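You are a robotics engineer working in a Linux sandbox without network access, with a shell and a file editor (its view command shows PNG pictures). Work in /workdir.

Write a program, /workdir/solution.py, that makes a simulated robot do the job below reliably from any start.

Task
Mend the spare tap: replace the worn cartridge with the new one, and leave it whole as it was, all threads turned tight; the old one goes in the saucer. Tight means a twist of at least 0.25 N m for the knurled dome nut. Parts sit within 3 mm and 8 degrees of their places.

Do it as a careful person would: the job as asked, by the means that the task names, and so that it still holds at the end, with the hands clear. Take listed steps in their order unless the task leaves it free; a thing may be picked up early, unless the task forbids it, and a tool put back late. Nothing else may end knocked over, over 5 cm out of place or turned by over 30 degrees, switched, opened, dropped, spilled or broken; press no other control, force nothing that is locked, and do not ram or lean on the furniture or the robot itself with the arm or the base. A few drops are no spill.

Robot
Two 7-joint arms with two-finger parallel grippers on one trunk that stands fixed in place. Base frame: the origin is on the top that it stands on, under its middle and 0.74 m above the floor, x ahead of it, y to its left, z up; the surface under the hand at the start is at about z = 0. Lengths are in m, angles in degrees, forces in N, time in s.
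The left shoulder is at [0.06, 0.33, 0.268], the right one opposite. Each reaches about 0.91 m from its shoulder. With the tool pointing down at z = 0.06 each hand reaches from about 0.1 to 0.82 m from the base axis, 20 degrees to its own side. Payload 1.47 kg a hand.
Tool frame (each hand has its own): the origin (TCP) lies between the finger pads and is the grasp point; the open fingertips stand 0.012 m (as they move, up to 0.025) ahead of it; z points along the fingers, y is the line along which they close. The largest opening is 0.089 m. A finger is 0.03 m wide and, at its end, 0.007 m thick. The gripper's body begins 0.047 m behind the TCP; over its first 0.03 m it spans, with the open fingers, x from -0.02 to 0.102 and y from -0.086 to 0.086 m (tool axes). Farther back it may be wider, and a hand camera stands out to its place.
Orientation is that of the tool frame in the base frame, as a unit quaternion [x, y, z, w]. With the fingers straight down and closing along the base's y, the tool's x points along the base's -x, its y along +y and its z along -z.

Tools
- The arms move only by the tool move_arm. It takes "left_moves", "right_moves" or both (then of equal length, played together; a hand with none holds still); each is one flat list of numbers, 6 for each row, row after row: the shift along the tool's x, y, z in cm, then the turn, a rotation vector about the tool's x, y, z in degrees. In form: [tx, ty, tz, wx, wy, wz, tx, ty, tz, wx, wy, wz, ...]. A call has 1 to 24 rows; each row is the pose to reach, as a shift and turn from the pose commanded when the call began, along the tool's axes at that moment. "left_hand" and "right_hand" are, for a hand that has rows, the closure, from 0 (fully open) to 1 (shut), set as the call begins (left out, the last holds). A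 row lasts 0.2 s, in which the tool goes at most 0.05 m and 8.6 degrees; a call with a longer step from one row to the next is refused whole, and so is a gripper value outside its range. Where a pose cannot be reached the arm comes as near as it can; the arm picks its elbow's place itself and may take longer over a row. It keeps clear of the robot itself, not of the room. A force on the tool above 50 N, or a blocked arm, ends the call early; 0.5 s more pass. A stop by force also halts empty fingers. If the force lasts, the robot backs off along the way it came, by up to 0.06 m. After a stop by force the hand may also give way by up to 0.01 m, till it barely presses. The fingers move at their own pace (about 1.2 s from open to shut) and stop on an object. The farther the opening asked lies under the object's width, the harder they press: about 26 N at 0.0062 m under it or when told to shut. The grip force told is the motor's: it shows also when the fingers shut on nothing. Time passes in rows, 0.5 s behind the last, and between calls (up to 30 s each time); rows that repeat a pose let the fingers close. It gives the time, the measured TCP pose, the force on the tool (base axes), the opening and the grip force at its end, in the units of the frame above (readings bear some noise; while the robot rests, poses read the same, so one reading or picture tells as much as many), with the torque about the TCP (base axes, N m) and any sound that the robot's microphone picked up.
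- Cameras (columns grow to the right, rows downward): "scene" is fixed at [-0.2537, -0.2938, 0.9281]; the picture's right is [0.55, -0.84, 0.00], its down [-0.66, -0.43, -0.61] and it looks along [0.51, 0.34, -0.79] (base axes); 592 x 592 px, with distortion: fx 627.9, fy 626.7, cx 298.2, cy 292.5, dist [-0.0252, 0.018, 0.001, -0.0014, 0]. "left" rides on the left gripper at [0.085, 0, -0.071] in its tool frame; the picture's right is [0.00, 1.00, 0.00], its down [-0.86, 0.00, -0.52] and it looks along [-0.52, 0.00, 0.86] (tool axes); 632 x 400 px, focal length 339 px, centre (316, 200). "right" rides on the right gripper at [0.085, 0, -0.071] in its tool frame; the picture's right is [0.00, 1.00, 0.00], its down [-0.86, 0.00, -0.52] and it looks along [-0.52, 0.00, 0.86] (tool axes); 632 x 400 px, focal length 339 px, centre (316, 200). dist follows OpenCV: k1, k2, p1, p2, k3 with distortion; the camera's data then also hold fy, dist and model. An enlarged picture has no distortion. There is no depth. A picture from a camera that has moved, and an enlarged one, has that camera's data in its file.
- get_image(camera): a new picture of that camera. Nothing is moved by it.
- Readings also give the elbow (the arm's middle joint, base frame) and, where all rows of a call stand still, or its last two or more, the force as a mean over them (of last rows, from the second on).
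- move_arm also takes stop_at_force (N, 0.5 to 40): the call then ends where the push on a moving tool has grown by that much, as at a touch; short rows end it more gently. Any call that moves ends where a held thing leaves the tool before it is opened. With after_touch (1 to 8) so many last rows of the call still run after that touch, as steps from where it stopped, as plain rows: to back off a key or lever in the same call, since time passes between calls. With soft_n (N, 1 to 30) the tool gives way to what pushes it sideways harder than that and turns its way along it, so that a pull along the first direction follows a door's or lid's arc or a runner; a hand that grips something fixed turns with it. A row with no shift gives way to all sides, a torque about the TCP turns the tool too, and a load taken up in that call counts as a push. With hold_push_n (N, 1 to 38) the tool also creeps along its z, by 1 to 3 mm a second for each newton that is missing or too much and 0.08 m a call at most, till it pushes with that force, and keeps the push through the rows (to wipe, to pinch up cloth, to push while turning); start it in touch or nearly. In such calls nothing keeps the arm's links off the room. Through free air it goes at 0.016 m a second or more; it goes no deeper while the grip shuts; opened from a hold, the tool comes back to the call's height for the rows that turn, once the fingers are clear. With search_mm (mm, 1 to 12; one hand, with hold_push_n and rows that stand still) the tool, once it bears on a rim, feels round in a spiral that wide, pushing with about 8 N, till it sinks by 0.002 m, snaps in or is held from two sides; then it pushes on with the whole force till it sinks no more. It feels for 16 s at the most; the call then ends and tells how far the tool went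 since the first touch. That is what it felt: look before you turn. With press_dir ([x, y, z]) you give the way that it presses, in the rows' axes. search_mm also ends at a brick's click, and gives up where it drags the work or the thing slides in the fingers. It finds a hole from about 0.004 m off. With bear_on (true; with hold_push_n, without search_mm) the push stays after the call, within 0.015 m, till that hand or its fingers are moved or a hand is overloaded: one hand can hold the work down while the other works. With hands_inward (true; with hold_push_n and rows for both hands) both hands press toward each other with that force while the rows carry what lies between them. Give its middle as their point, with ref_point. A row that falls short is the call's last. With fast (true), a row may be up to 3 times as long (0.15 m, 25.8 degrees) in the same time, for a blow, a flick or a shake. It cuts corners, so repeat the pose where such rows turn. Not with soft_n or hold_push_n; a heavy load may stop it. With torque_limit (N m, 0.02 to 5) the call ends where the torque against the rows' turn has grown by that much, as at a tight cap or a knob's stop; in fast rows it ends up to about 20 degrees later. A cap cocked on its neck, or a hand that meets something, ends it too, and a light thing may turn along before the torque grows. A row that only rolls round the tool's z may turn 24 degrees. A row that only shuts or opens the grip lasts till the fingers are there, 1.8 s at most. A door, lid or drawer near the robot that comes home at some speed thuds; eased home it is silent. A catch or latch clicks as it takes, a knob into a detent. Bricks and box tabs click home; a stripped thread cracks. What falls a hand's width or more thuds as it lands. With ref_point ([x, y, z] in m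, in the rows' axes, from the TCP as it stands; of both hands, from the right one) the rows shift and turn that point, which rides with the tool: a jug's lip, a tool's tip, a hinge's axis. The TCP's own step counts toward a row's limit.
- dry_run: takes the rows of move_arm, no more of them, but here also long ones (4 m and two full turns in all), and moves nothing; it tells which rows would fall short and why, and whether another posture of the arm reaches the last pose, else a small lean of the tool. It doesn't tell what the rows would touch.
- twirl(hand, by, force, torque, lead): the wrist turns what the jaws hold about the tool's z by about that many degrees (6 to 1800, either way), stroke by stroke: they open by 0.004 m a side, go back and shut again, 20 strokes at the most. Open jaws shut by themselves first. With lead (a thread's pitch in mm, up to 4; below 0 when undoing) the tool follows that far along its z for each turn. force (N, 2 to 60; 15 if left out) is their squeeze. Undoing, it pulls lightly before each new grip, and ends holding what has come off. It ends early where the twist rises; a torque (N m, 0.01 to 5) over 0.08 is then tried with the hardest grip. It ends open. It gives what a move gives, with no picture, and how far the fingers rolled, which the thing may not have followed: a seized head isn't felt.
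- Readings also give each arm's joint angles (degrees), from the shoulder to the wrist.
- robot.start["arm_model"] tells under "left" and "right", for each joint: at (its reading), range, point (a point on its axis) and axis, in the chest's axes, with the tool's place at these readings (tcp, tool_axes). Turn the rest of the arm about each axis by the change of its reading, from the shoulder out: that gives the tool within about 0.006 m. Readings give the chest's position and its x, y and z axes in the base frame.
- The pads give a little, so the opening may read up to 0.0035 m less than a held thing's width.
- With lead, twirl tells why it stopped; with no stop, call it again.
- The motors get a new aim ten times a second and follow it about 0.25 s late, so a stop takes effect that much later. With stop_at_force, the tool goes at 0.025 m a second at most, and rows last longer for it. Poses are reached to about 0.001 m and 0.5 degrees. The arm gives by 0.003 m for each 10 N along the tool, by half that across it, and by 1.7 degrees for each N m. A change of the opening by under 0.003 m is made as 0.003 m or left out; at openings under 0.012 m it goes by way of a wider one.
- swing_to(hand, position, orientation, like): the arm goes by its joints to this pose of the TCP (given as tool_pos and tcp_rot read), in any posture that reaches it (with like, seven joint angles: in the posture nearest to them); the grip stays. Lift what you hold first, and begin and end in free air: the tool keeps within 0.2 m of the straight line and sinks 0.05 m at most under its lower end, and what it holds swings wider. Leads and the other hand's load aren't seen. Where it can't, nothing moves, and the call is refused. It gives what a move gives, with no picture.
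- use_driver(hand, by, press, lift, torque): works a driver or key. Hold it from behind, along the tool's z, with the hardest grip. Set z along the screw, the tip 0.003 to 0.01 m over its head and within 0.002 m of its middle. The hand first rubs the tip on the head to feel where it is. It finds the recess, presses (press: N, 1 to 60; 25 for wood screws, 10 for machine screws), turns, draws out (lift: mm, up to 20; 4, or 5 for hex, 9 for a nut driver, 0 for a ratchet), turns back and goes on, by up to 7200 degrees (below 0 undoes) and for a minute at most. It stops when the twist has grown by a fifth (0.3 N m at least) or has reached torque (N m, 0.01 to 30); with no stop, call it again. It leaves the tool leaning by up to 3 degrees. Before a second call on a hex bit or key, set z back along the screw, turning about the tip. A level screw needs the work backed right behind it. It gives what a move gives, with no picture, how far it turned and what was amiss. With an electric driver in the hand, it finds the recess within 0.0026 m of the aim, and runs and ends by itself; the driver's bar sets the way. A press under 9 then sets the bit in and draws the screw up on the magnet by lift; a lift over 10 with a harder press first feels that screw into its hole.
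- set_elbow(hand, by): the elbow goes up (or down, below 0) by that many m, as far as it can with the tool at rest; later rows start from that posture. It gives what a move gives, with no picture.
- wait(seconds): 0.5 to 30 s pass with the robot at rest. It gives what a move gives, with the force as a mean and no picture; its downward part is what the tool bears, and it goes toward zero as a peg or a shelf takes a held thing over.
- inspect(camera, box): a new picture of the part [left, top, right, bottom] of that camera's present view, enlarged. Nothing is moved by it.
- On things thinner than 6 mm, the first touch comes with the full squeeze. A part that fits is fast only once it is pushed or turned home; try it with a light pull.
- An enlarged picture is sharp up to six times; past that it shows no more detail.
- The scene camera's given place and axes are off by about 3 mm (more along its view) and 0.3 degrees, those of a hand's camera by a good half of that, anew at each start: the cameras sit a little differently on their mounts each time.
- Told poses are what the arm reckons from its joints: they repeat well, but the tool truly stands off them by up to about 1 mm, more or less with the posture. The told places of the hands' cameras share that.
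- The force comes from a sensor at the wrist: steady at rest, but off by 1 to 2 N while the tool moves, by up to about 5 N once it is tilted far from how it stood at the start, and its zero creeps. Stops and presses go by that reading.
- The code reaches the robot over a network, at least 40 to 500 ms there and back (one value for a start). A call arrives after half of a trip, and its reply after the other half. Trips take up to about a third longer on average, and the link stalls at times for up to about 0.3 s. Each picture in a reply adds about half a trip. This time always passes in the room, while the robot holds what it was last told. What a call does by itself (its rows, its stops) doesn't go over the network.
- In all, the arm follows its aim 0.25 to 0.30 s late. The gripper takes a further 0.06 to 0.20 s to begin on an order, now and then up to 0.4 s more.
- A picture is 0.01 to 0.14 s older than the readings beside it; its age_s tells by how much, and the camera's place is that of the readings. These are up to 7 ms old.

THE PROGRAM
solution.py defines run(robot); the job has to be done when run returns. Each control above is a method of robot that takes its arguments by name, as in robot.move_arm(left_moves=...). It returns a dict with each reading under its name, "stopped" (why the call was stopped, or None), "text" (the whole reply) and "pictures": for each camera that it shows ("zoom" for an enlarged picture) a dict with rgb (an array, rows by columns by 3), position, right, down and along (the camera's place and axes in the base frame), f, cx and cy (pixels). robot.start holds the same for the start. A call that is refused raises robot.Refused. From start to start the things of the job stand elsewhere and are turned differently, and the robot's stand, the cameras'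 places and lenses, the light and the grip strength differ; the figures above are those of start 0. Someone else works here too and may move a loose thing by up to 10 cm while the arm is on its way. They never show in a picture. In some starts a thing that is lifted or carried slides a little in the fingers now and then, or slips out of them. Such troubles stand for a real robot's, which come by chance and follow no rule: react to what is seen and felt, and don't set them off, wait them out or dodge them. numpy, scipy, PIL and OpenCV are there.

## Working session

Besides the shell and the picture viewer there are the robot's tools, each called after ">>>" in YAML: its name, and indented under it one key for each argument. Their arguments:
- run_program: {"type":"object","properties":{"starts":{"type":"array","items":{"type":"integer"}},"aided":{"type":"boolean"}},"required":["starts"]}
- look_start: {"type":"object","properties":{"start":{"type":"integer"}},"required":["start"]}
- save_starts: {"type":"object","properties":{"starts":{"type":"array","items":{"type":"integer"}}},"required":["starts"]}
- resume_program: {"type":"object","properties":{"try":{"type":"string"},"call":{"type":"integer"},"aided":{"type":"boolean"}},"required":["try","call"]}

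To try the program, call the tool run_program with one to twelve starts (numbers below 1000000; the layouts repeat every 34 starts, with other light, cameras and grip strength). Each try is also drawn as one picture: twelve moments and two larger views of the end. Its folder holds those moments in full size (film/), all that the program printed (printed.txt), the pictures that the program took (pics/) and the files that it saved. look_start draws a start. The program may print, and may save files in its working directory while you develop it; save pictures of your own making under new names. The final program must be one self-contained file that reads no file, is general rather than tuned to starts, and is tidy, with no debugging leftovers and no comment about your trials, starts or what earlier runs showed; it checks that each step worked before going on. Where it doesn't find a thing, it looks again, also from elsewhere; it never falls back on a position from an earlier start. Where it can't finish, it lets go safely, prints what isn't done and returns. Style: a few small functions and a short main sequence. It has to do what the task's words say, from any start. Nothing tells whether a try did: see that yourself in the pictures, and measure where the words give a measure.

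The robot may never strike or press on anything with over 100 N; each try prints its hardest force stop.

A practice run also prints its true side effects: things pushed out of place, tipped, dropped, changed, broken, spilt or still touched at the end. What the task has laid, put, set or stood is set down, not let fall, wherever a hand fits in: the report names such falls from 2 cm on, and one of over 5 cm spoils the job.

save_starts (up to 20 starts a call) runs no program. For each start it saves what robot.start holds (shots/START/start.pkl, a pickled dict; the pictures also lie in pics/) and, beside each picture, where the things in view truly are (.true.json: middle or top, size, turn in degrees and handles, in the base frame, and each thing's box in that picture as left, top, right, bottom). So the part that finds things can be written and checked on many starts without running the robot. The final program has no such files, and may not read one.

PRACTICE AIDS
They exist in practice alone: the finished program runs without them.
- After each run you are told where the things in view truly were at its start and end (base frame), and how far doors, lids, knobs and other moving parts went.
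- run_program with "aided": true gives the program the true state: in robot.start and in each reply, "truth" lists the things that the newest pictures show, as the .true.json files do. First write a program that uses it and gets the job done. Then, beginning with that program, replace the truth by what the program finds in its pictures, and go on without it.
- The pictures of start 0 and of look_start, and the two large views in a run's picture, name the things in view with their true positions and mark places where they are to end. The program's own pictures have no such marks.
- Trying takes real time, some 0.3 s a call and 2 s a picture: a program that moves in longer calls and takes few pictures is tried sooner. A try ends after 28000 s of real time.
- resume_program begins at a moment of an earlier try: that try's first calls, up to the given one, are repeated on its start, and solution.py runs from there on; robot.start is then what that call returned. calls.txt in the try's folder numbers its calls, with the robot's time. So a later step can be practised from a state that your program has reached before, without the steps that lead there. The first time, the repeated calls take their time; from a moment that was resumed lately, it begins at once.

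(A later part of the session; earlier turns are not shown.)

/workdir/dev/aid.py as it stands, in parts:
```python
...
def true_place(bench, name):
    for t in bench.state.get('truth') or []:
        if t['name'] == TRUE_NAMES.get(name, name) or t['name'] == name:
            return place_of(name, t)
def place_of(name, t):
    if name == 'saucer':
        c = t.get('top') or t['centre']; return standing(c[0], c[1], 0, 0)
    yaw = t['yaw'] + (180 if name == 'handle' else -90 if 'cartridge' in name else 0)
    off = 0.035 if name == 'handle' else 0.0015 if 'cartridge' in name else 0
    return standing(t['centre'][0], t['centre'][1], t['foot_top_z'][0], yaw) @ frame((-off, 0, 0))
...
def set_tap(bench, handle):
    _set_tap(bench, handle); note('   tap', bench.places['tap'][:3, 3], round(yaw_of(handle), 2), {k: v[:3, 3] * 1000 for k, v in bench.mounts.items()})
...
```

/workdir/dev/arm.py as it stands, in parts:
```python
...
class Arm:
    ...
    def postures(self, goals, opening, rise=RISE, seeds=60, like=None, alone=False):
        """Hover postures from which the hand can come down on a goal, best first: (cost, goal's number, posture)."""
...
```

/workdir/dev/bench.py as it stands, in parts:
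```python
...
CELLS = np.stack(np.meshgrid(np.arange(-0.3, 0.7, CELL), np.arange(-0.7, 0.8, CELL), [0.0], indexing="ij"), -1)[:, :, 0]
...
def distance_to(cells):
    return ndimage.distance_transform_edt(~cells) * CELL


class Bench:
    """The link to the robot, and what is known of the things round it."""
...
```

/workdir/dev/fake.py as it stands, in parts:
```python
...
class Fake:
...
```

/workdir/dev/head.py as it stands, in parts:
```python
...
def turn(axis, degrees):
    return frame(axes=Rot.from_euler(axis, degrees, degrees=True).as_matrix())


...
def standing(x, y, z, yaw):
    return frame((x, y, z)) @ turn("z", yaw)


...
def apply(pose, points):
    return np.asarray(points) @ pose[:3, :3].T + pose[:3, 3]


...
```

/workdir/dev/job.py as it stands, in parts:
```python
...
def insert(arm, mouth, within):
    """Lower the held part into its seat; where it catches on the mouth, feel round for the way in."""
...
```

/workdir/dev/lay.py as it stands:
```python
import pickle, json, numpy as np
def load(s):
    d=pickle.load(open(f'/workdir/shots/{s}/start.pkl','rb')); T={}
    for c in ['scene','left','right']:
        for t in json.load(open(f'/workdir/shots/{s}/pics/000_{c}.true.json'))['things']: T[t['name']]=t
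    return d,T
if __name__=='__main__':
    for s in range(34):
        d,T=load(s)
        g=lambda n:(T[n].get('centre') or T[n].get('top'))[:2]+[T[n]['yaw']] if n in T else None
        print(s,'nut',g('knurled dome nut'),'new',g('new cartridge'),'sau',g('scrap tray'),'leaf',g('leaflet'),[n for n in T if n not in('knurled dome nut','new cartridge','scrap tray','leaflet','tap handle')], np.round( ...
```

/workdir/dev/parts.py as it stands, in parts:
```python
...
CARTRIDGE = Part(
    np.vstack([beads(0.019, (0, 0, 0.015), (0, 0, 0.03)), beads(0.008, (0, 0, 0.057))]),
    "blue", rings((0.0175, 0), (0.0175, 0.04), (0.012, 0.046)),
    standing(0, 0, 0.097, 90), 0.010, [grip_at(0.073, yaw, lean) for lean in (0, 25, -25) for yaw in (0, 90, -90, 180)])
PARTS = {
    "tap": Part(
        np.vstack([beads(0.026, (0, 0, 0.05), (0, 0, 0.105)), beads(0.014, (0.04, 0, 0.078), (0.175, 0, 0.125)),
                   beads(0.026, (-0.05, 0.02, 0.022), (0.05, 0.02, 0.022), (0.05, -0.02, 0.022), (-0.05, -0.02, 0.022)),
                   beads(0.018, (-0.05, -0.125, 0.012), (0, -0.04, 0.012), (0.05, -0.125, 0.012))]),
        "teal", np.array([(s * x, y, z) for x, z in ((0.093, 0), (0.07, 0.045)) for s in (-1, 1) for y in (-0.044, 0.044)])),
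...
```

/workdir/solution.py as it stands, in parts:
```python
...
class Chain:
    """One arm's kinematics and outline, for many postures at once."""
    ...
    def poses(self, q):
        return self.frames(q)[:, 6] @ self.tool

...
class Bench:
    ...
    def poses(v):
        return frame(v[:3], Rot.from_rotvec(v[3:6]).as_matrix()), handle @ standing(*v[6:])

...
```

View /workdir/pics/m.png

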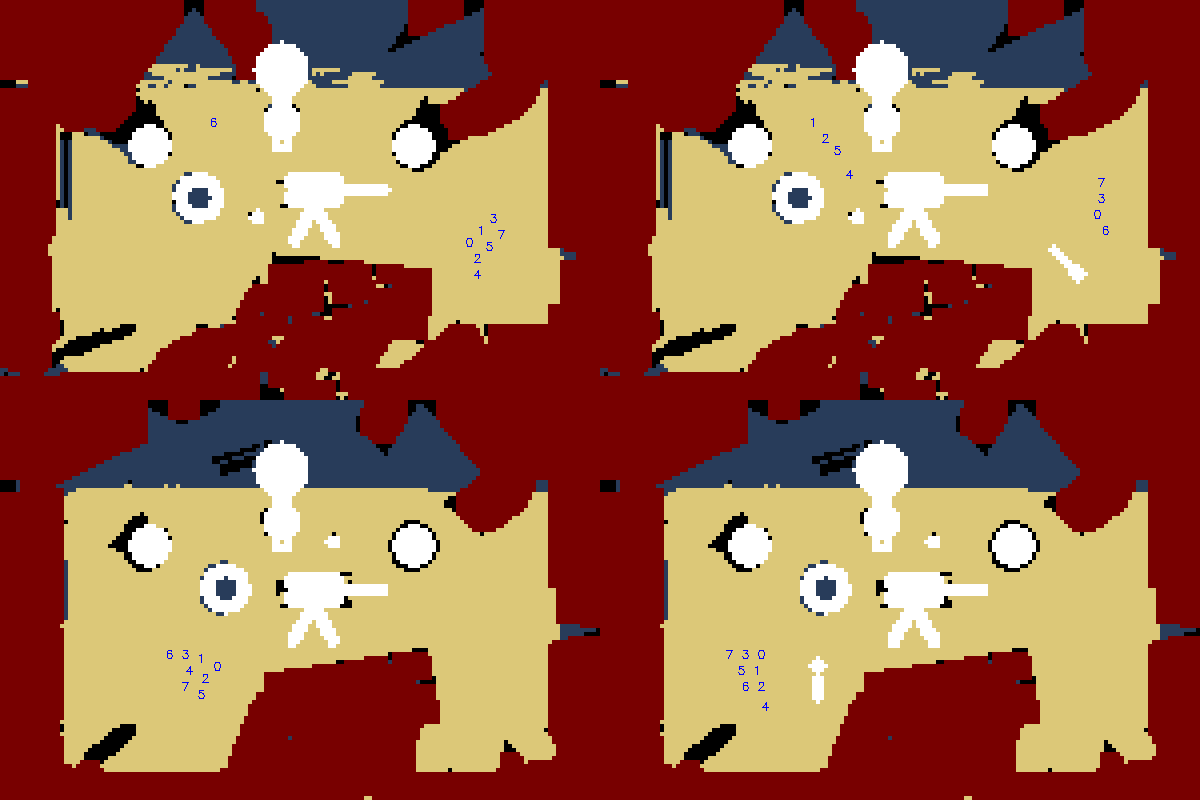

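View /workdir/runs/016_start136/film.png

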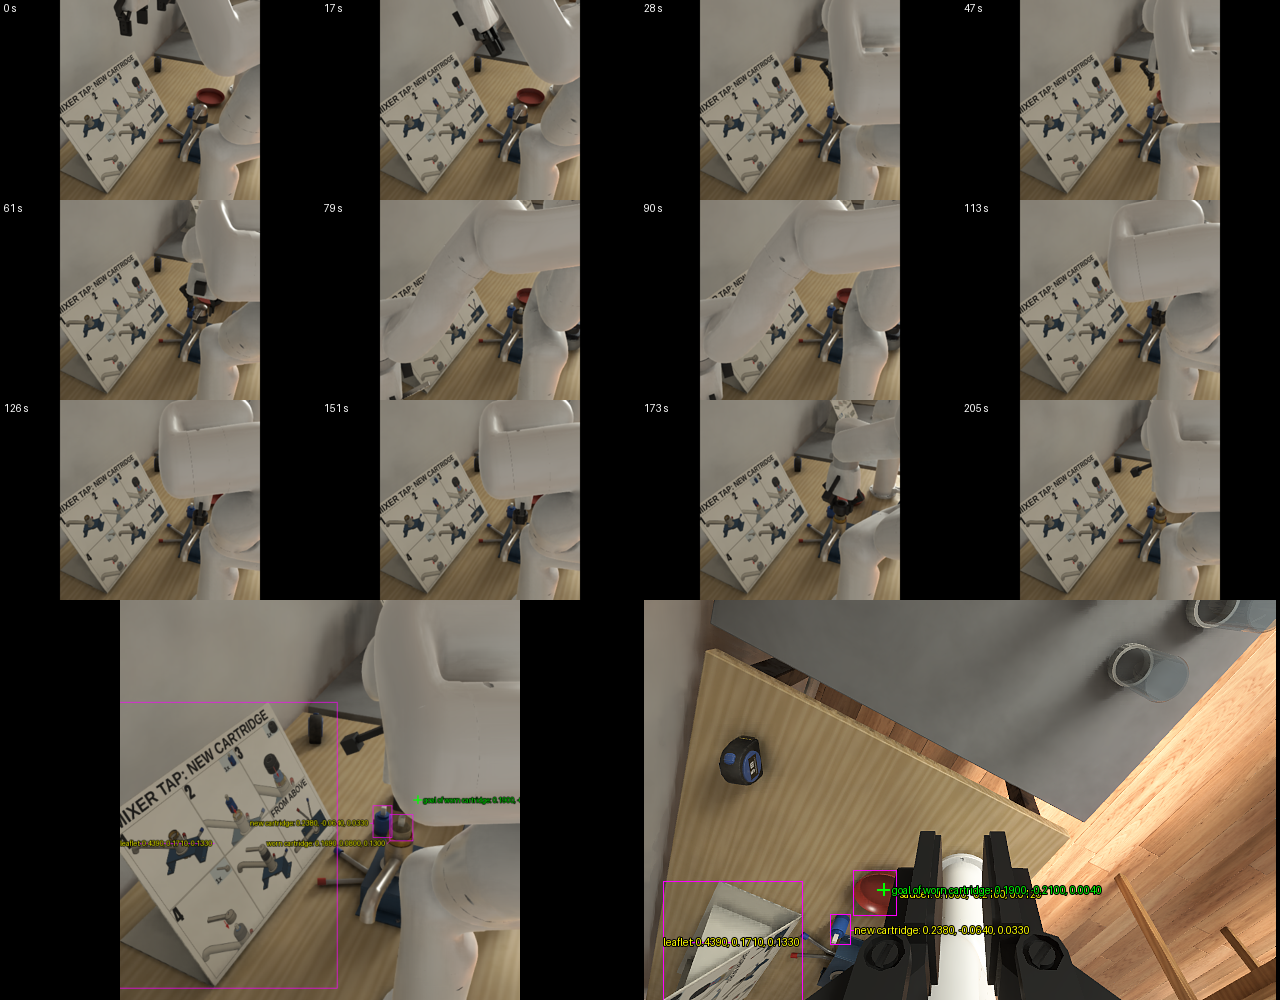

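```bash
cd /workdir && python3 - <<'E'
import pickle,numpy as np
np.set_printoptions(precision=3,suppress=True,linewidth=200)
import solution as S
d=pickle.load(open('runs/016_start137/log.pkl','rb'))
ch=S.Chain(d['start']['arm_model']['right'],np.array(d['start']['chest position']))
q=None
for i,e in enumerate(d['log'],1):
    if i>=104 and e['control']=='swing_to':
        g=np.radians(e['kw']['like'])
        print(i,'from',q,'to',np.round(e['kw']['like']),np.array(e['kw']['position']),e.get('refused'))
        L=ch.poses(np.linspace(np.radians(q),g,7)); print(L[:,:3,3].T, np.degrees(np.arccos(-L[:,2,2])))
    if 'right_joint angles' in e: q=np.array(e['right_joint angles'])
E
grep -n "route\|choose" runs/016_start137/log.txt | head -20; grep -n "" runs/016_start137/calls.txt | tail -12 | cut -c1-250
```

```text
107 from [  50.6  -10.8   22.7  122.9    4.5   67.1 -108.7] to [ 84.  -8.  -1. 135.  65.  14. -96.] [0.1461 0.2021 0.2658] None
[[0.1701 0.1401 0.1199 0.1112 0.1139 0.1264 0.1461]
 [0.0785 0.1159 0.1484 0.1747 0.1934 0.203  0.2021]
 [0.2564 0.256  0.2613 0.2684 0.2734 0.2731 0.2658]] [ 0.0526 11.6404 22.2036 31.4012 38.9106 44.4332 47.7439]
108 from [ 80.   -7.9   2.  135.3  65.4  14.1 -96.8] to [117.  -5. -26. 148. 125. -40. -84.] [ 0.2266 -0.0468  0.1418] swing_to was refused: it found no way there; nothing moved
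[[ 0.1476  0.1708  0.194   0.2136  0.2267  0.2314  0.2266]
 [ 0.2022  0.1895  0.1643  0.1266  0.0774  0.0186 -0.0468]
 [ 0.2669  0.2521  0.2308  0.2055  0.1796  0.1571  0.1418]] [47.8808 48.9005 47.6789 44.5407 40.0776 35.2369 31.4833]
109 from [ 80.   -7.9   2.  135.3  65.4  14.1 -96.8] to [102. -22. -17. 156.  93. -22. -61.] [0.2403 0.0351 0.2061] swing_to was refused: it found no way there; nothing moved
[[0.1476 0.1657 0.1839 0.2013 0.2171 0.2303 0.2403]
 [0.2022 0.1845 0.1626 0.1365 0.1064 0.0725 0.0351]
 [0.2669 0.2645 0.2591 0.2504 0.2384 0.2235 0.2061]] [47.8808 49.1354 49.7686 49.6927 48.8499 47.2209 44.8343]
110 from [ 80.   -7.9   2.  135.3  65.4  14.1 -96.8] to [ 97. -10. -16. 152.  74.  -7. -31.] [0.2262 0.087  0.1652] swing_to was refused: it found no way there; nothing moved
[[0.1476 0.1623 0.1766 0.1902 0.2031 0.2151 0.2262]
 [0.2022 0.1874 0.1708 0.1524 0.1323 0.1104 0.087 ]
 [0.2669 0.2496 0.2322 0.215  0.198  0.1813 0.1652]] [47.8808 46.7231 45.4275 44.0088 42.4869 40.8872 39.2424]
111 from [ 80.   -7.9   2.  135.3  65.4  14.1 -96.8] to [  39.  -37.   10.  170. -147.   -7.   70.] [ 0.2194 -0.0977  0.1228] swing_to was refused: it found no way there; nothing moved
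[[ 0.1476  0.1967  0.2209  0.2223  0.2129  0.2082  0.2194]
 [ 0.2022  0.1723  0.1445  0.1124  0.0661 -0.0032 -0.0977]
 [ 0.2669  0.2746  0.2795  0.2671  0.2304  0.1759  0.1228]] [47.8808 42.622  43.7047 47.2159 48.6891 46.0767 40.3113]
112 from [ 80.   -7.9   2.  135.3  65.4  14.1 -96.8] to [  60.   -9.   16.  142.  -15.    9. -103.] [0.1753 0.1802 0.2422] None
[[0.1476 0.1571 0.1649 0.1707 0.1743 0.1757 0.1753]
 [0.2022 0.198  0.1944 0.1912 0.188  0.1845 0.1802]
 [0.2669 0.2634 0.2604 0.2573 0.2536 0.2487 0.2422]] [47.8808 44.344  41.5539 39.6314 38.6054 38.3942 38.8197]
113 from [  60.2   -9.3   16.4  141.4  -14.9    9.2 -102.3] to [   0.  -22.   28.  172.  -91.  -29. -100.] [ 0.2199 -0.0715  0.1039] swing_to was refused: it found no way there; nothing moved
[[ 0.1753  0.2231  0.2541  0.2689  0.268   0.2516  0.2199]
 [ 0.1805  0.1506  0.1144  0.0731  0.0275 -0.0213 -0.0715]
 [ 0.2439  0.2337  0.2173  0.1942  0.1656  0.1341  0.1039]] [38.9466 42.1106 43.7982 43.5483 41.2384 37.0772 31.6829]
114 from [  60.2   -9.3   16.4  141.4  -14.9    9.2 -102.3] to [  17.  -16.   13.  156. -123.  -32.    1.] [ 0.2239 -0.0574  0.1453] swing_to was refused: it found no way there; nothing moved
[[ 0.1753  0.2178  0.2429  0.2535  0.2526  0.2423  0.2239]
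 [ 0.1805  0.167   0.1451  0.1134  0.0699  0.013  -0.0574]
 [ 0.2439  0.251   0.2479  0.233   0.2077  0.1763  0.1453]] [38.9466 44.5541 47.9056 48.2168 45.2587 39.2473 30.7738]
3:  route right 1 legs; room [[0.062, 0.059], [0.051, 0.043]] 0.2 s
7:  route left 1 legs; room [[0.047, 0.059], [0.007, 0.043]] 0.1 s
19:  route left 1 legs; room [[0.059, 0.062], [0.043, 0.082]] 0.1 s
24:  route right 1 legs; room [[0.059, 0.061], [0.124, 0.064]] 0.1 s
45:  route right 1 legs; room [[0.061, 0.061], [0.061, 0.062]] 0.2 s
61:  route right 2 legs; room [[0.061, 0.061], [0.057, 0.06]] 0.4 s
74:  route right 2 legs; room [[0.061, 0.062], [0.043, 0.054]] 0.5 s
119:  route right 2 legs; room [[0.061, 0.061], [0.032, 0.071]] 0.3 s
132:  route right 2 legs; room [[0.061, 0.061], [0.049, 0.071]] 0.1 s
147:  route right 2 legs; room [[0.061, 0.057], [0.048, 0.069]] 0.5 s
150:  route right 2 legs; room [[0.047, 0.053], [0.074, 0.069]] 0.2 s
152:  route FAILED right [ 80.  -8.   2. 135.  65.  14. -97.] [ -17.  -36.   55.  147. -146.  -60.   14.] [[0.047, 0.035], [0.074, 0.069]] 3.4 s
153:  route right 2 legs; room [[0.047, 0.054], [0.074, 0.069]] 0.3 s
155:  route right 2 legs; room [[0.047, 0.036], [0.074, 0.069]] 2.3 s
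157:  route right 3 legs; room [[0.047, 0.031], [0.074, 0.069]] 2.1 s
160:  route right 2 legs; room [[0.062, 0.042], [0.051, 0.069]] 0.4 s
97:97 176.1 s swing_to
98:98 178.5 s swing_to
99:99 178.9 s dry_run
100:100 181.0 s move_arm
101:101 183.9 s move_arm
102:102 185.8 s move_arm
103:103 186.2 s get_image
104:104 188.9 s move_arm
105:105 190.4 s move_arm
106:106 190.8 s get_image
107:107 194.0 s swing_to
108:108 206.5 s swing_to
```

```bash
cd /workdir && cat > dev/t_post.py <<'E'
import sys; sys.path.insert(0,'/workdir/dev')
from fake import *
np.set_printoptions(precision=2,suppress=True,linewidth=200)
def setup(n):
    f=Fake(n); b=S.Bench(f); T={t['name']:t for t in f.start['truth']}
    for name in ('handle','new cartridge'):
        p=S.true_place(b,name)
        if p is not None: b.places[name]=p
    s=T.get('scrap tray') or T.get('saucer')
    b.places['saucer']=S.place_of('saucer',s) if s else S.standing(0.19,T['knurled dome nut']['centre'][1]-0.29,0,0)
    S.set_tap(b,b.places['handle'])
    leaf=S.CELLS[...,0]<-0.1
    if 'leaflet' in T:
        t=T['leaflet']; local=S.apply(S.inv(S.standing(*t['centre'],t['yaw'])),S.CELLS)
        leaf=(abs(local[...,0])<t['size'][0]/2)&(abs(local[...,1])<t['size'][1]/2)
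    b.open=S.distance_to(leaf)
    return f,b
if __name__=='__main__':
  for n in map(int,sys.argv[1:]):
    f,b=setup(n)
    for arm in b.arms:
        for name,grips,o in (('nut',S.PARTS['nut'].grips,.065),('new cartridge',S.CARTRIDGE.grips,.03),('saucer',[S.turn('z',y)@S.CARTRIDGE.grips[0] for y in range(0,360,45)],.03)):
            if name not in b.places: continue
            w=arm.postures([b.places[name]@g for g in grips],o,alone=True)
            nat=[x for x in w if x[2][5]>0 and abs(x[2][4])<1.6]
            print(n,arm.side[0],name[:3],'r=%.2f'%np.linalg.norm((b.places[name][:3,3]-arm.chain.column[0,:3])[:2]),*[('%.1f'%x[0][0],int(x[0][1]),np.degrees(x[0][2]).round().astype(int).tolist()) if x else None for x in (w,nat)])
E
python3 dev/t_post.py 1 10 24 25 32 5 9 4 8
```

```text
1 r nut r=0.42 ('7.4', 4, [-3, -28, 70, 125, 28, 68, 142]) ('7.4', 4, [-3, -28, 70, 125, 28, 68, 142])
1 r new r=0.46 ('0.8', 2, [75, 3, 17, 125, -1, 51, -90]) ('0.8', 2, [75, 3, 17, 125, -1, 51, -90])
1 r sau r=0.22 ('2.4', 0, [135, -31, -55, 146, 150, -57, -78]) ('4.2', 5, [103, -64, -40, 166, -36, 75, -131])
1 l nut r=0.27 ('7.1', 4, [47, -42, 17, 152, 12, 69, -35]) ('7.1', 4, [47, -42, 17, 152, 12, 69, -35])
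1 l new r=0.20 ('2.6', 2, [-23, 30, 134, 149, 154, -56, 132]) ('5.1', 7, [38, -40, 50, 151, 23, 85, 158])
1 l sau r=0.48 ('1.9', 1, [-73, -8, 149, 121, 5, 52, 119]) ('1.9', 1, [-73, -8, 149, 121, 5, 52, 119])
10 r nut r=0.42 ('7.5', 4, [113, 30, -56, 92, -155, -72, -37]) ('7.6', 4, [-8, -34, 72, 125, 34, 71, 137])
10 r new r=0.22 ('2.0', 1, [13, -38, 58, 147, -143, -61, 3]) ('3.8', 1, [105, -53, -11, 169, -10, 64, -118])
10 r sau r=0.25 ('2.5', 6, [-19, -27, 66, 139, -151, -56, -63]) ('2.6', 5, [91, -46, -27, 163, -22, 62, -143])
10 l nut r=0.27 ('6.7', 4, [60, -41, 5, 152, 4, 68, -27]) ('6.7', 4, [60, -41, 5, 152, 4, 68, -27])
10 l new r=0.44 ('0.9', 1, [94, 0, -2, 129, 0, 51, -47]) ('0.9', 1, [94, 0, -2, 129, 0, 51, -47])
10 l sau r=0.45 ('1.5', 4, [73, 1, 3, 128, 0, 51, -104]) ('1.5', 4, [73, 1, 3, 128, 0, 51, -104])
24 r nut r=0.42 ('7.5', 4, [-5, -30, 70, 125, 30, 69, 141]) ('7.5', 4, [-5, -30, 70, 125, 30, 69, 141])
24 r new r=0.24 ('4.8', 1, [-4, -55, 66, 145, -129, -74, -40]) ('4.9', 1, [81, -45, 13, 165, 10, 60, -163])
24 r sau r=0.23 ('2.6', 4, [-9, -26, 55, 144, -154, -55, 27]) ('3.7', 5, [103, -61, -39, 165, -35, 72, -132])
24 l nut r=0.27 ('6.7', 4, [64, -40, 2, 152, 2, 68, -25]) ('6.7', 4, [64, -40, 2, 152, 2, 68, -25])
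24 l new r=0.42 ('3.5', 1, [93, -5, 0, 135, 0, 50, -20]) ('3.5', 1, [93, -5, 0, 135, 0, 50, -20])
24 l sau r=0.47 ('1.6', 3, [84, 5, -7, 123, 1, 52, -149]) ('1.6', 3, [84, 5, -7, 123, 1, 52, -149])
25 r nut r=0.42 ('7.6', 4, [120, 36, -70, 93, -145, -75, -45]) ('8.0', 4, [-19, 40, 108, 124, -39, 74, -164])
25 r new r=0.13 ('3.2', 0, [135, -44, -32, 161, 155, -61, -112]) ('5.1', 8, [50, -45, 17, 163, 14, 87, 0])
25 r sau r=0.30 ('1.6', 4, [75, -31, -14, 157, -9, 54, -112]) ('1.6', 4, [75, -31, -14, 157, -9, 54, -112])
25 l nut r=0.27 ('6.7', 4, [67, -40, -1, 152, 0, 68, -23]) ('6.7', 4, [67, -40, -1, 152, 0, 68, -23])
25 l new r=0.53 ('2.0', 1, [96, 15, -10, 110, 3, 55, -130]) ('2.0', 1, [96, 15, -10, 110, 3, 55, -130])
25 l sau r=0.43 ('1.5', 3, [76, -3, -6, 132, 0, 50, -155]) ('1.5', 3, [76, -3, -6, 132, 0, 50, -155])
32 r nut r=0.42 ('7.6', 4, [-14, 49, 108, 123, -47, 81, -158]) ('7.6', 4, [-14, 49, 108, 123, -47, 81, -158])
32 r new r=0.11 ('6.2', 11, [36, -52, 17, 166, 15, 91, -1]) ('6.2', 11, [36, -52, 17, 166, 15, 91, -1])
32 r sau r=0.28 ('1.8', 4, [63, -33, -3, 159, -2, 54, -119]) ('1.8', 4, [63, -33, -3, 159, -2, 54, -119])
32 l nut r=0.27 ('6.8', 4, [58, -41, 7, 152, 5, 68, -28]) ('6.8', 4, [58, -41, 7, 152, 5, 68, -28])
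32 l new r=0.56 ('4.4', 11, [73, 13, 7, 117, 31, 40, 98]) ('4.4', 11, [73, 13, 7, 117, 31, 40, 98])
32 l sau r=0.44 ('1.5', 3, [66, -1, 5, 130, 0, 51, -154]) ('1.5', 3, [66, -1, 5, 130, 0, 51, -154])
5 r nut r=0.42 ('7.7', 4, [-66, -30, 123, 92, -154, -72, -38]) ('7.9', 4, [33, -11, 40, 127, 8, 62, 159])
5 r new r=0.23 ('3.7', 2, [140, -57, -37, 164, -33, 70, -141]) ('3.7', 2, [140, -57, -37, 164, -33, 70, -141])
5 r sau r=0.18 ('2.4', 0, [95, -31, -36, 153, 158, -55, -105]) ('15.3', 3, [112, -105, -48, 167, -52, 113, -33])
5 l nut r=0.27 ('6.8', 4, [60, -40, 5, 152, 4, 68, -27]) ('6.8', 4, [60, -40, 5, 152, 4, 68, -27])
5 l new r=0.43 ('2.3', 2, [53, -3, 43, 131, 2, 51, 6]) ('2.3', 2, [53, -3, 43, 131, 2, 51, 6])
5 l sau r=0.56 ('1.8', 3, [73, 20, 4, 103, -1, 57, -148]) ('1.8', 3, [73, 20, 4, 103, -1, 57, -148])
9 r nut r=0.33 ('6.2', 4, [57, -28, 12, 144, 6, 64, 155]) ('6.2', 4, [57, -28, 12, 144, 6, 64, 155])
9 r new r=0.21 ('3.8', 0, [143, -65, -37, 167, -34, 75, -74]) ('3.8', 0, [143, -65, -37, 167, -34, 75, -74])
9 r sau r=0.18 ('2.7', 1, [130, -50, -50, 156, 140, -67, -115]) ('13.0', 2, [114, -100, -48, 168, -50, 108, 14])
9 l nut r=0.37 ('5.5', 4, [57, -20, 14, 137, 5, 62, -22]) ('5.5', 4, [57, -20, 14, 137, 5, 62, -22])
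9 l new r=0.46 ('1.1', 0, [52, 4, 45, 126, -3, 51, -51]) ('1.1', 0, [52, 4, 45, 126, -3, 51, -51])
9 l sau r=0.54 ('1.7', 3, [59, 18, 20, 107, -7, 56, -142]) ('1.7', 3, [59, 18, 20, 107, -7, 56, -142])
4 r nut r=0.42 ('7.5', 4, [1, -23, 67, 126, 23, 65, 146]) ('7.5', 4, [1, -23, 67, 126, 23, 65, 146])
4 r new r=0.29 ('10.2', 1, [74, -31, 10, 157, 6, 54, -24]) ('10.2', 1, [74, -31, 10, 157, 6, 54, -24])
4 r sau r=0.18 ('2.3', 0, [100, -33, -39, 153, 155, -57, -100]) ('15.0', 0, [111, -104, -48, 168, -51, 112, 101])
4 l nut r=0.27 ('6.8', 4, [59, -41, 6, 152, 4, 68, -28]) ('6.8', 4, [59, -41, 6, 152, 4, 68, -28])
4 l new r=0.37 ('10.2', 2, [81, -13, 4, 143, 1, 50, 7]) ('10.2', 2, [81, -13, 4, 143, 1, 50, 7])
4 l sau r=0.56 ('1.8', 3, [76, 20, 1, 103, 0, 57, -148]) ('1.8', 3, [76, 20, 1, 103, 0, 57, -148])
8 r nut r=0.47 ('6.5', 4, [-22, -28, 87, 115, 30, 69, 144]) ('6.5', 4, [-22, -28, 87, 115, 30, 69, 144])
8 r new r=0.42 ('1.2', 2, [67, -4, 26, 133, 2, 50, 12]) ('1.2', 2, [67, -4, 26, 133, 2, 50, 12])
8 r sau r=0.21 ('2.4', 0, [125, -31, -53, 147, 150, -57, -87]) ('4.6', 4, [98, -69, -42, 166, -39, 79, -92])
8 l nut r=0.23 ('6.7', 4, [44, -54, 14, 158, 11, 75, -41]) ('6.7', 4, [44, -54, 14, 158, 11, 75, -41])
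8 l new r=0.24 ('2.7', 2, [127, -53, -32, 165, -27, 66, -163]) ('2.7', 2, [127, -53, -32, 165, -27, 66, -163])
8 l sau r=0.51 ('1.7', 4, [71, 11, 5, 115, -1, 54, -104]) ('1.7', 4, [71, 11, 5, 115, -1, 54, -104])
```

```bash
cd /workdir && python3 dev/t_post.py 15 18 31 26 20 2 19 27
```

```text
15 r nut r=0.36 ('8.8', 4, [63, -22, 14, 139, 6, 62, -16]) ('8.8', 4, [63, -22, 14, 139, 6, 62, -16])
15 r new r=0.51 ('0.8', 3, [50, 12, 14, 114, -4, 54, -125]) ('0.8', 3, [50, 12, 14, 114, -4, 54, -125])
15 r sau r=0.65 ('2.3', 5, [62, 40, 18, 73, -12, 69, -145]) ('2.3', 5, [62, 40, 18, 73, -12, 69, -145])
15 l nut r=0.32 ('8.9', 4, [47, -33, 26, 145, 15, 66, 153]) ('8.9', 4, [47, -33, 26, 145, 15, 66, 153])
15 l new r=0.31 ('0.9', 1, [2, -35, 39, 154, 25, 57, 122]) ('0.9', 1, [2, -35, 39, 154, 25, 57, 122])
15 l sau r=0.19 ('2.6', 2, [69, -31, -40, 151, 156, -56, -43]) ('10.5', 0, [70, -92, -47, 168, -48, 100, 61])
18 r nut r=0.50 ('13.6', 4, [66, 7, 23, 111, -3, 63, 0]) ('13.6', 4, [66, 7, 23, 111, -3, 63, 0])
18 r new r=0.66 ('1.5', 1, [73, 42, 1, 69, 0, 70, -140]) ('1.5', 1, [73, 42, 1, 69, 0, 70, -140])
18 r sau r=0.79 None None
18 l nut r=0.16 ('14.7', 4, [154, -49, -37, 150, 152, -75, 45]) ('17.6', 4, [126, -81, -26, 163, -26, 97, -152])
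18 l new r=0.19 ('1.6', 2, [74, -35, -45, 152, 151, -58, -95]) ('3.8', 5, [20, -37, -26, 158, -1, 77, -144])
18 l sau r=0.13 ('4.2', 3, [-33, -45, -31, 161, 155, -61, -89]) None
31 r nut r=0.50 ('13.6', 4, [71, 6, 17, 111, -2, 63, -1]) ('13.6', 4, [71, 6, 17, 111, -2, 63, -1])
31 r new r=0.63 ('4.7', 11, [70, 32, 1, 87, 28, 60, 83]) ('4.7', 11, [70, 32, 1, 87, 28, 60, 83])
31 r sau r=0.79 None None
31 l nut r=0.16 ('14.5', 4, [143, -43, -33, 148, 157, -71, 35]) ('18.5', 4, [143, -90, -32, 161, -34, 106, -137])
31 l new r=0.13 ('5.2', 11, [107, 45, -108, 148, -153, -74, 124]) ('5.3', 11, [40, -46, -17, 163, -11, 87, 7])
31 l sau r=0.13 ('4.3', 1, [33, 45, -148, 161, -155, -62, 89]) None
26 r nut r=0.52 ('6.6', 4, [11, 51, 92, 102, -51, 84, -158]) ('6.6', 4, [11, 51, 92, 102, -51, 84, -158])
26 r new r=0.48 ('2.7', 2, [71, 7, 18, 121, -3, 52, -112]) ('2.7', 2, [71, 7, 18, 121, -3, 52, -112])
26 r sau r=0.26 ('2.6', 4, [41, -42, 19, 163, 15, 59, -133]) ('2.6', 4, [41, -42, 19, 163, 15, 59, -133])
26 l nut r=0.19 ('7.3', 4, [148, 55, -135, 147, -144, -80, 81]) ('8.9', 4, [79, -67, -18, 162, -16, 85, -17])
26 l new r=0.18 ('3.5', 2, [146, -34, -42, 152, 154, -57, 147]) ('5.6', 10, [111, -44, -1, 165, -19, 77, -40])
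26 l sau r=0.46 ('1.7', 1, [60, 3, 13, 126, -1, 51, 119]) ('1.7', 1, [60, 3, 13, 126, -1, 51, 119])
20 r nut r=0.52 ('6.4', 4, [130, 18, -58, 105, 17, 66, 156]) ('6.4', 4, [130, 18, -58, 105, 17, 66, 156])
20 r new r=0.48 ('6.1', 2, [66, 7, 2, 120, 0, 52, -17]) ('6.1', 2, [66, 7, 2, 120, 0, 52, -17])
20 r sau r=0.26 ('2.6', 4, [36, -44, 24, 163, 19, 60, -136]) ('2.6', 4, [36, -44, 24, 163, 19, 60, -136])
20 l nut r=0.19 ('9.0', 4, [88, -71, -24, 161, -23, 88, -9]) ('9.0', 4, [88, -71, -24, 161, -23, 88, -9])
20 l new r=0.27 ('6.4', 2, [19, -40, 30, 159, 23, 59, 117]) ('6.4', 2, [19, -40, 30, 159, 23, 59, 117])
20 l sau r=0.46 ('1.8', 1, [66, 3, 7, 126, 0, 51, 119]) ('1.8', 1, [66, 3, 7, 126, 0, 51, 119])
2 r nut r=0.52 ('6.5', 4, [-45, -21, 114, 105, 21, 68, 153]) ('6.5', 4, [-45, -21, 114, 105, 21, 68, 153])
2 r new r=0.25 ('1.9', 0, [8, -23, 64, 139, -154, -54, -53]) ('2.7', 0, [52, -48, 34, 162, 28, 64, 135])
2 r sau r=0.26 ('2.5', 6, [-25, -27, 67, 139, -150, -56, -68]) ('2.6', 5, [90, -46, -30, 162, -24, 62, -145])
2 l nut r=0.19 ('7.7', 4, [88, -29, -23, 143, 168, -64, 163]) ('8.9', 4, [78, -67, -18, 162, -16, 84, -17])
2 l new r=0.41 ('1.3', 0, [105, -7, -17, 136, -2, 50, 18]) ('1.3', 0, [105, -7, -17, 136, -2, 50, 18])
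2 l sau r=0.46 ('1.7', 1, [57, 3, 17, 126, -1, 51, 119]) ('1.7', 1, [57, 3, 17, 126, -1, 51, 119])
19 r nut r=0.52 ('6.7', 4, [12, 55, 94, 101, -54, 87, -156]) ('6.7', 4, [12, 55, 94, 101, -54, 87, -156])
19 r new r=0.19 ('3.9', 7, [68, -36, 12, 159, 20, 79, -156]) ('3.9', 7, [68, -36, 12, 159, 20, 79, -156])
19 r sau r=0.37 ('1.5', 5, [66, -14, 4, 144, 1, 50, -156]) ('1.5', 5, [66, -14, 4, 144, 1, 50, -156])
19 l nut r=0.19 ('8.3', 4, [24, -28, 20, 143, -170, -64, 128]) ('9.0', 4, [-110, 65, 168, 162, -11, 83, -24])
19 l new r=0.47 ('1.3', 2, [95, 5, -1, 123, 0, 52, 49]) ('1.3', 2, [95, 5, -1, 123, 0, 52, 49])
19 l sau r=0.34 ('1.8', 2, [55, -21, 13, 149, 6, 51, 154]) ('1.8', 2, [55, -21, 13, 149, 6, 51, 154])
27 r nut r=0.52 ('6.5', 4, [132, 19, -61, 105, 18, 67, 155]) ('6.5', 4, [132, 19, -61, 105, 18, 67, 155])
27 r new r=0.16 ('1.6', 1, [119, -33, -33, 155, 159, -56, -126]) ('4.1', 9, [45, -36, 16, 158, 12, 82, 2])
27 r sau r=0.35 ('1.5', 5, [69, -17, 3, 147, 1, 50, -154]) ('1.5', 5, [69, -17, 3, 147, 1, 50, -154])
27 l nut r=0.19 ('7.6', 4, [147, 56, -134, 148, -143, -81, 79]) ('8.9', 4, [31, -67, 17, 162, 15, 84, -54])
27 l new r=0.51 ('1.2', 1, [-70, -13, 151, 114, 8, 54, 127]) ('1.2', 1, [-70, -13, 151, 114, 8, 54, 127])
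27 l sau r=0.34 ('1.7', 1, [63, -19, 8, 148, 3, 51, 114]) ('1.7', 1, [63, -19, 8, 148, 3, 51, 114])
```

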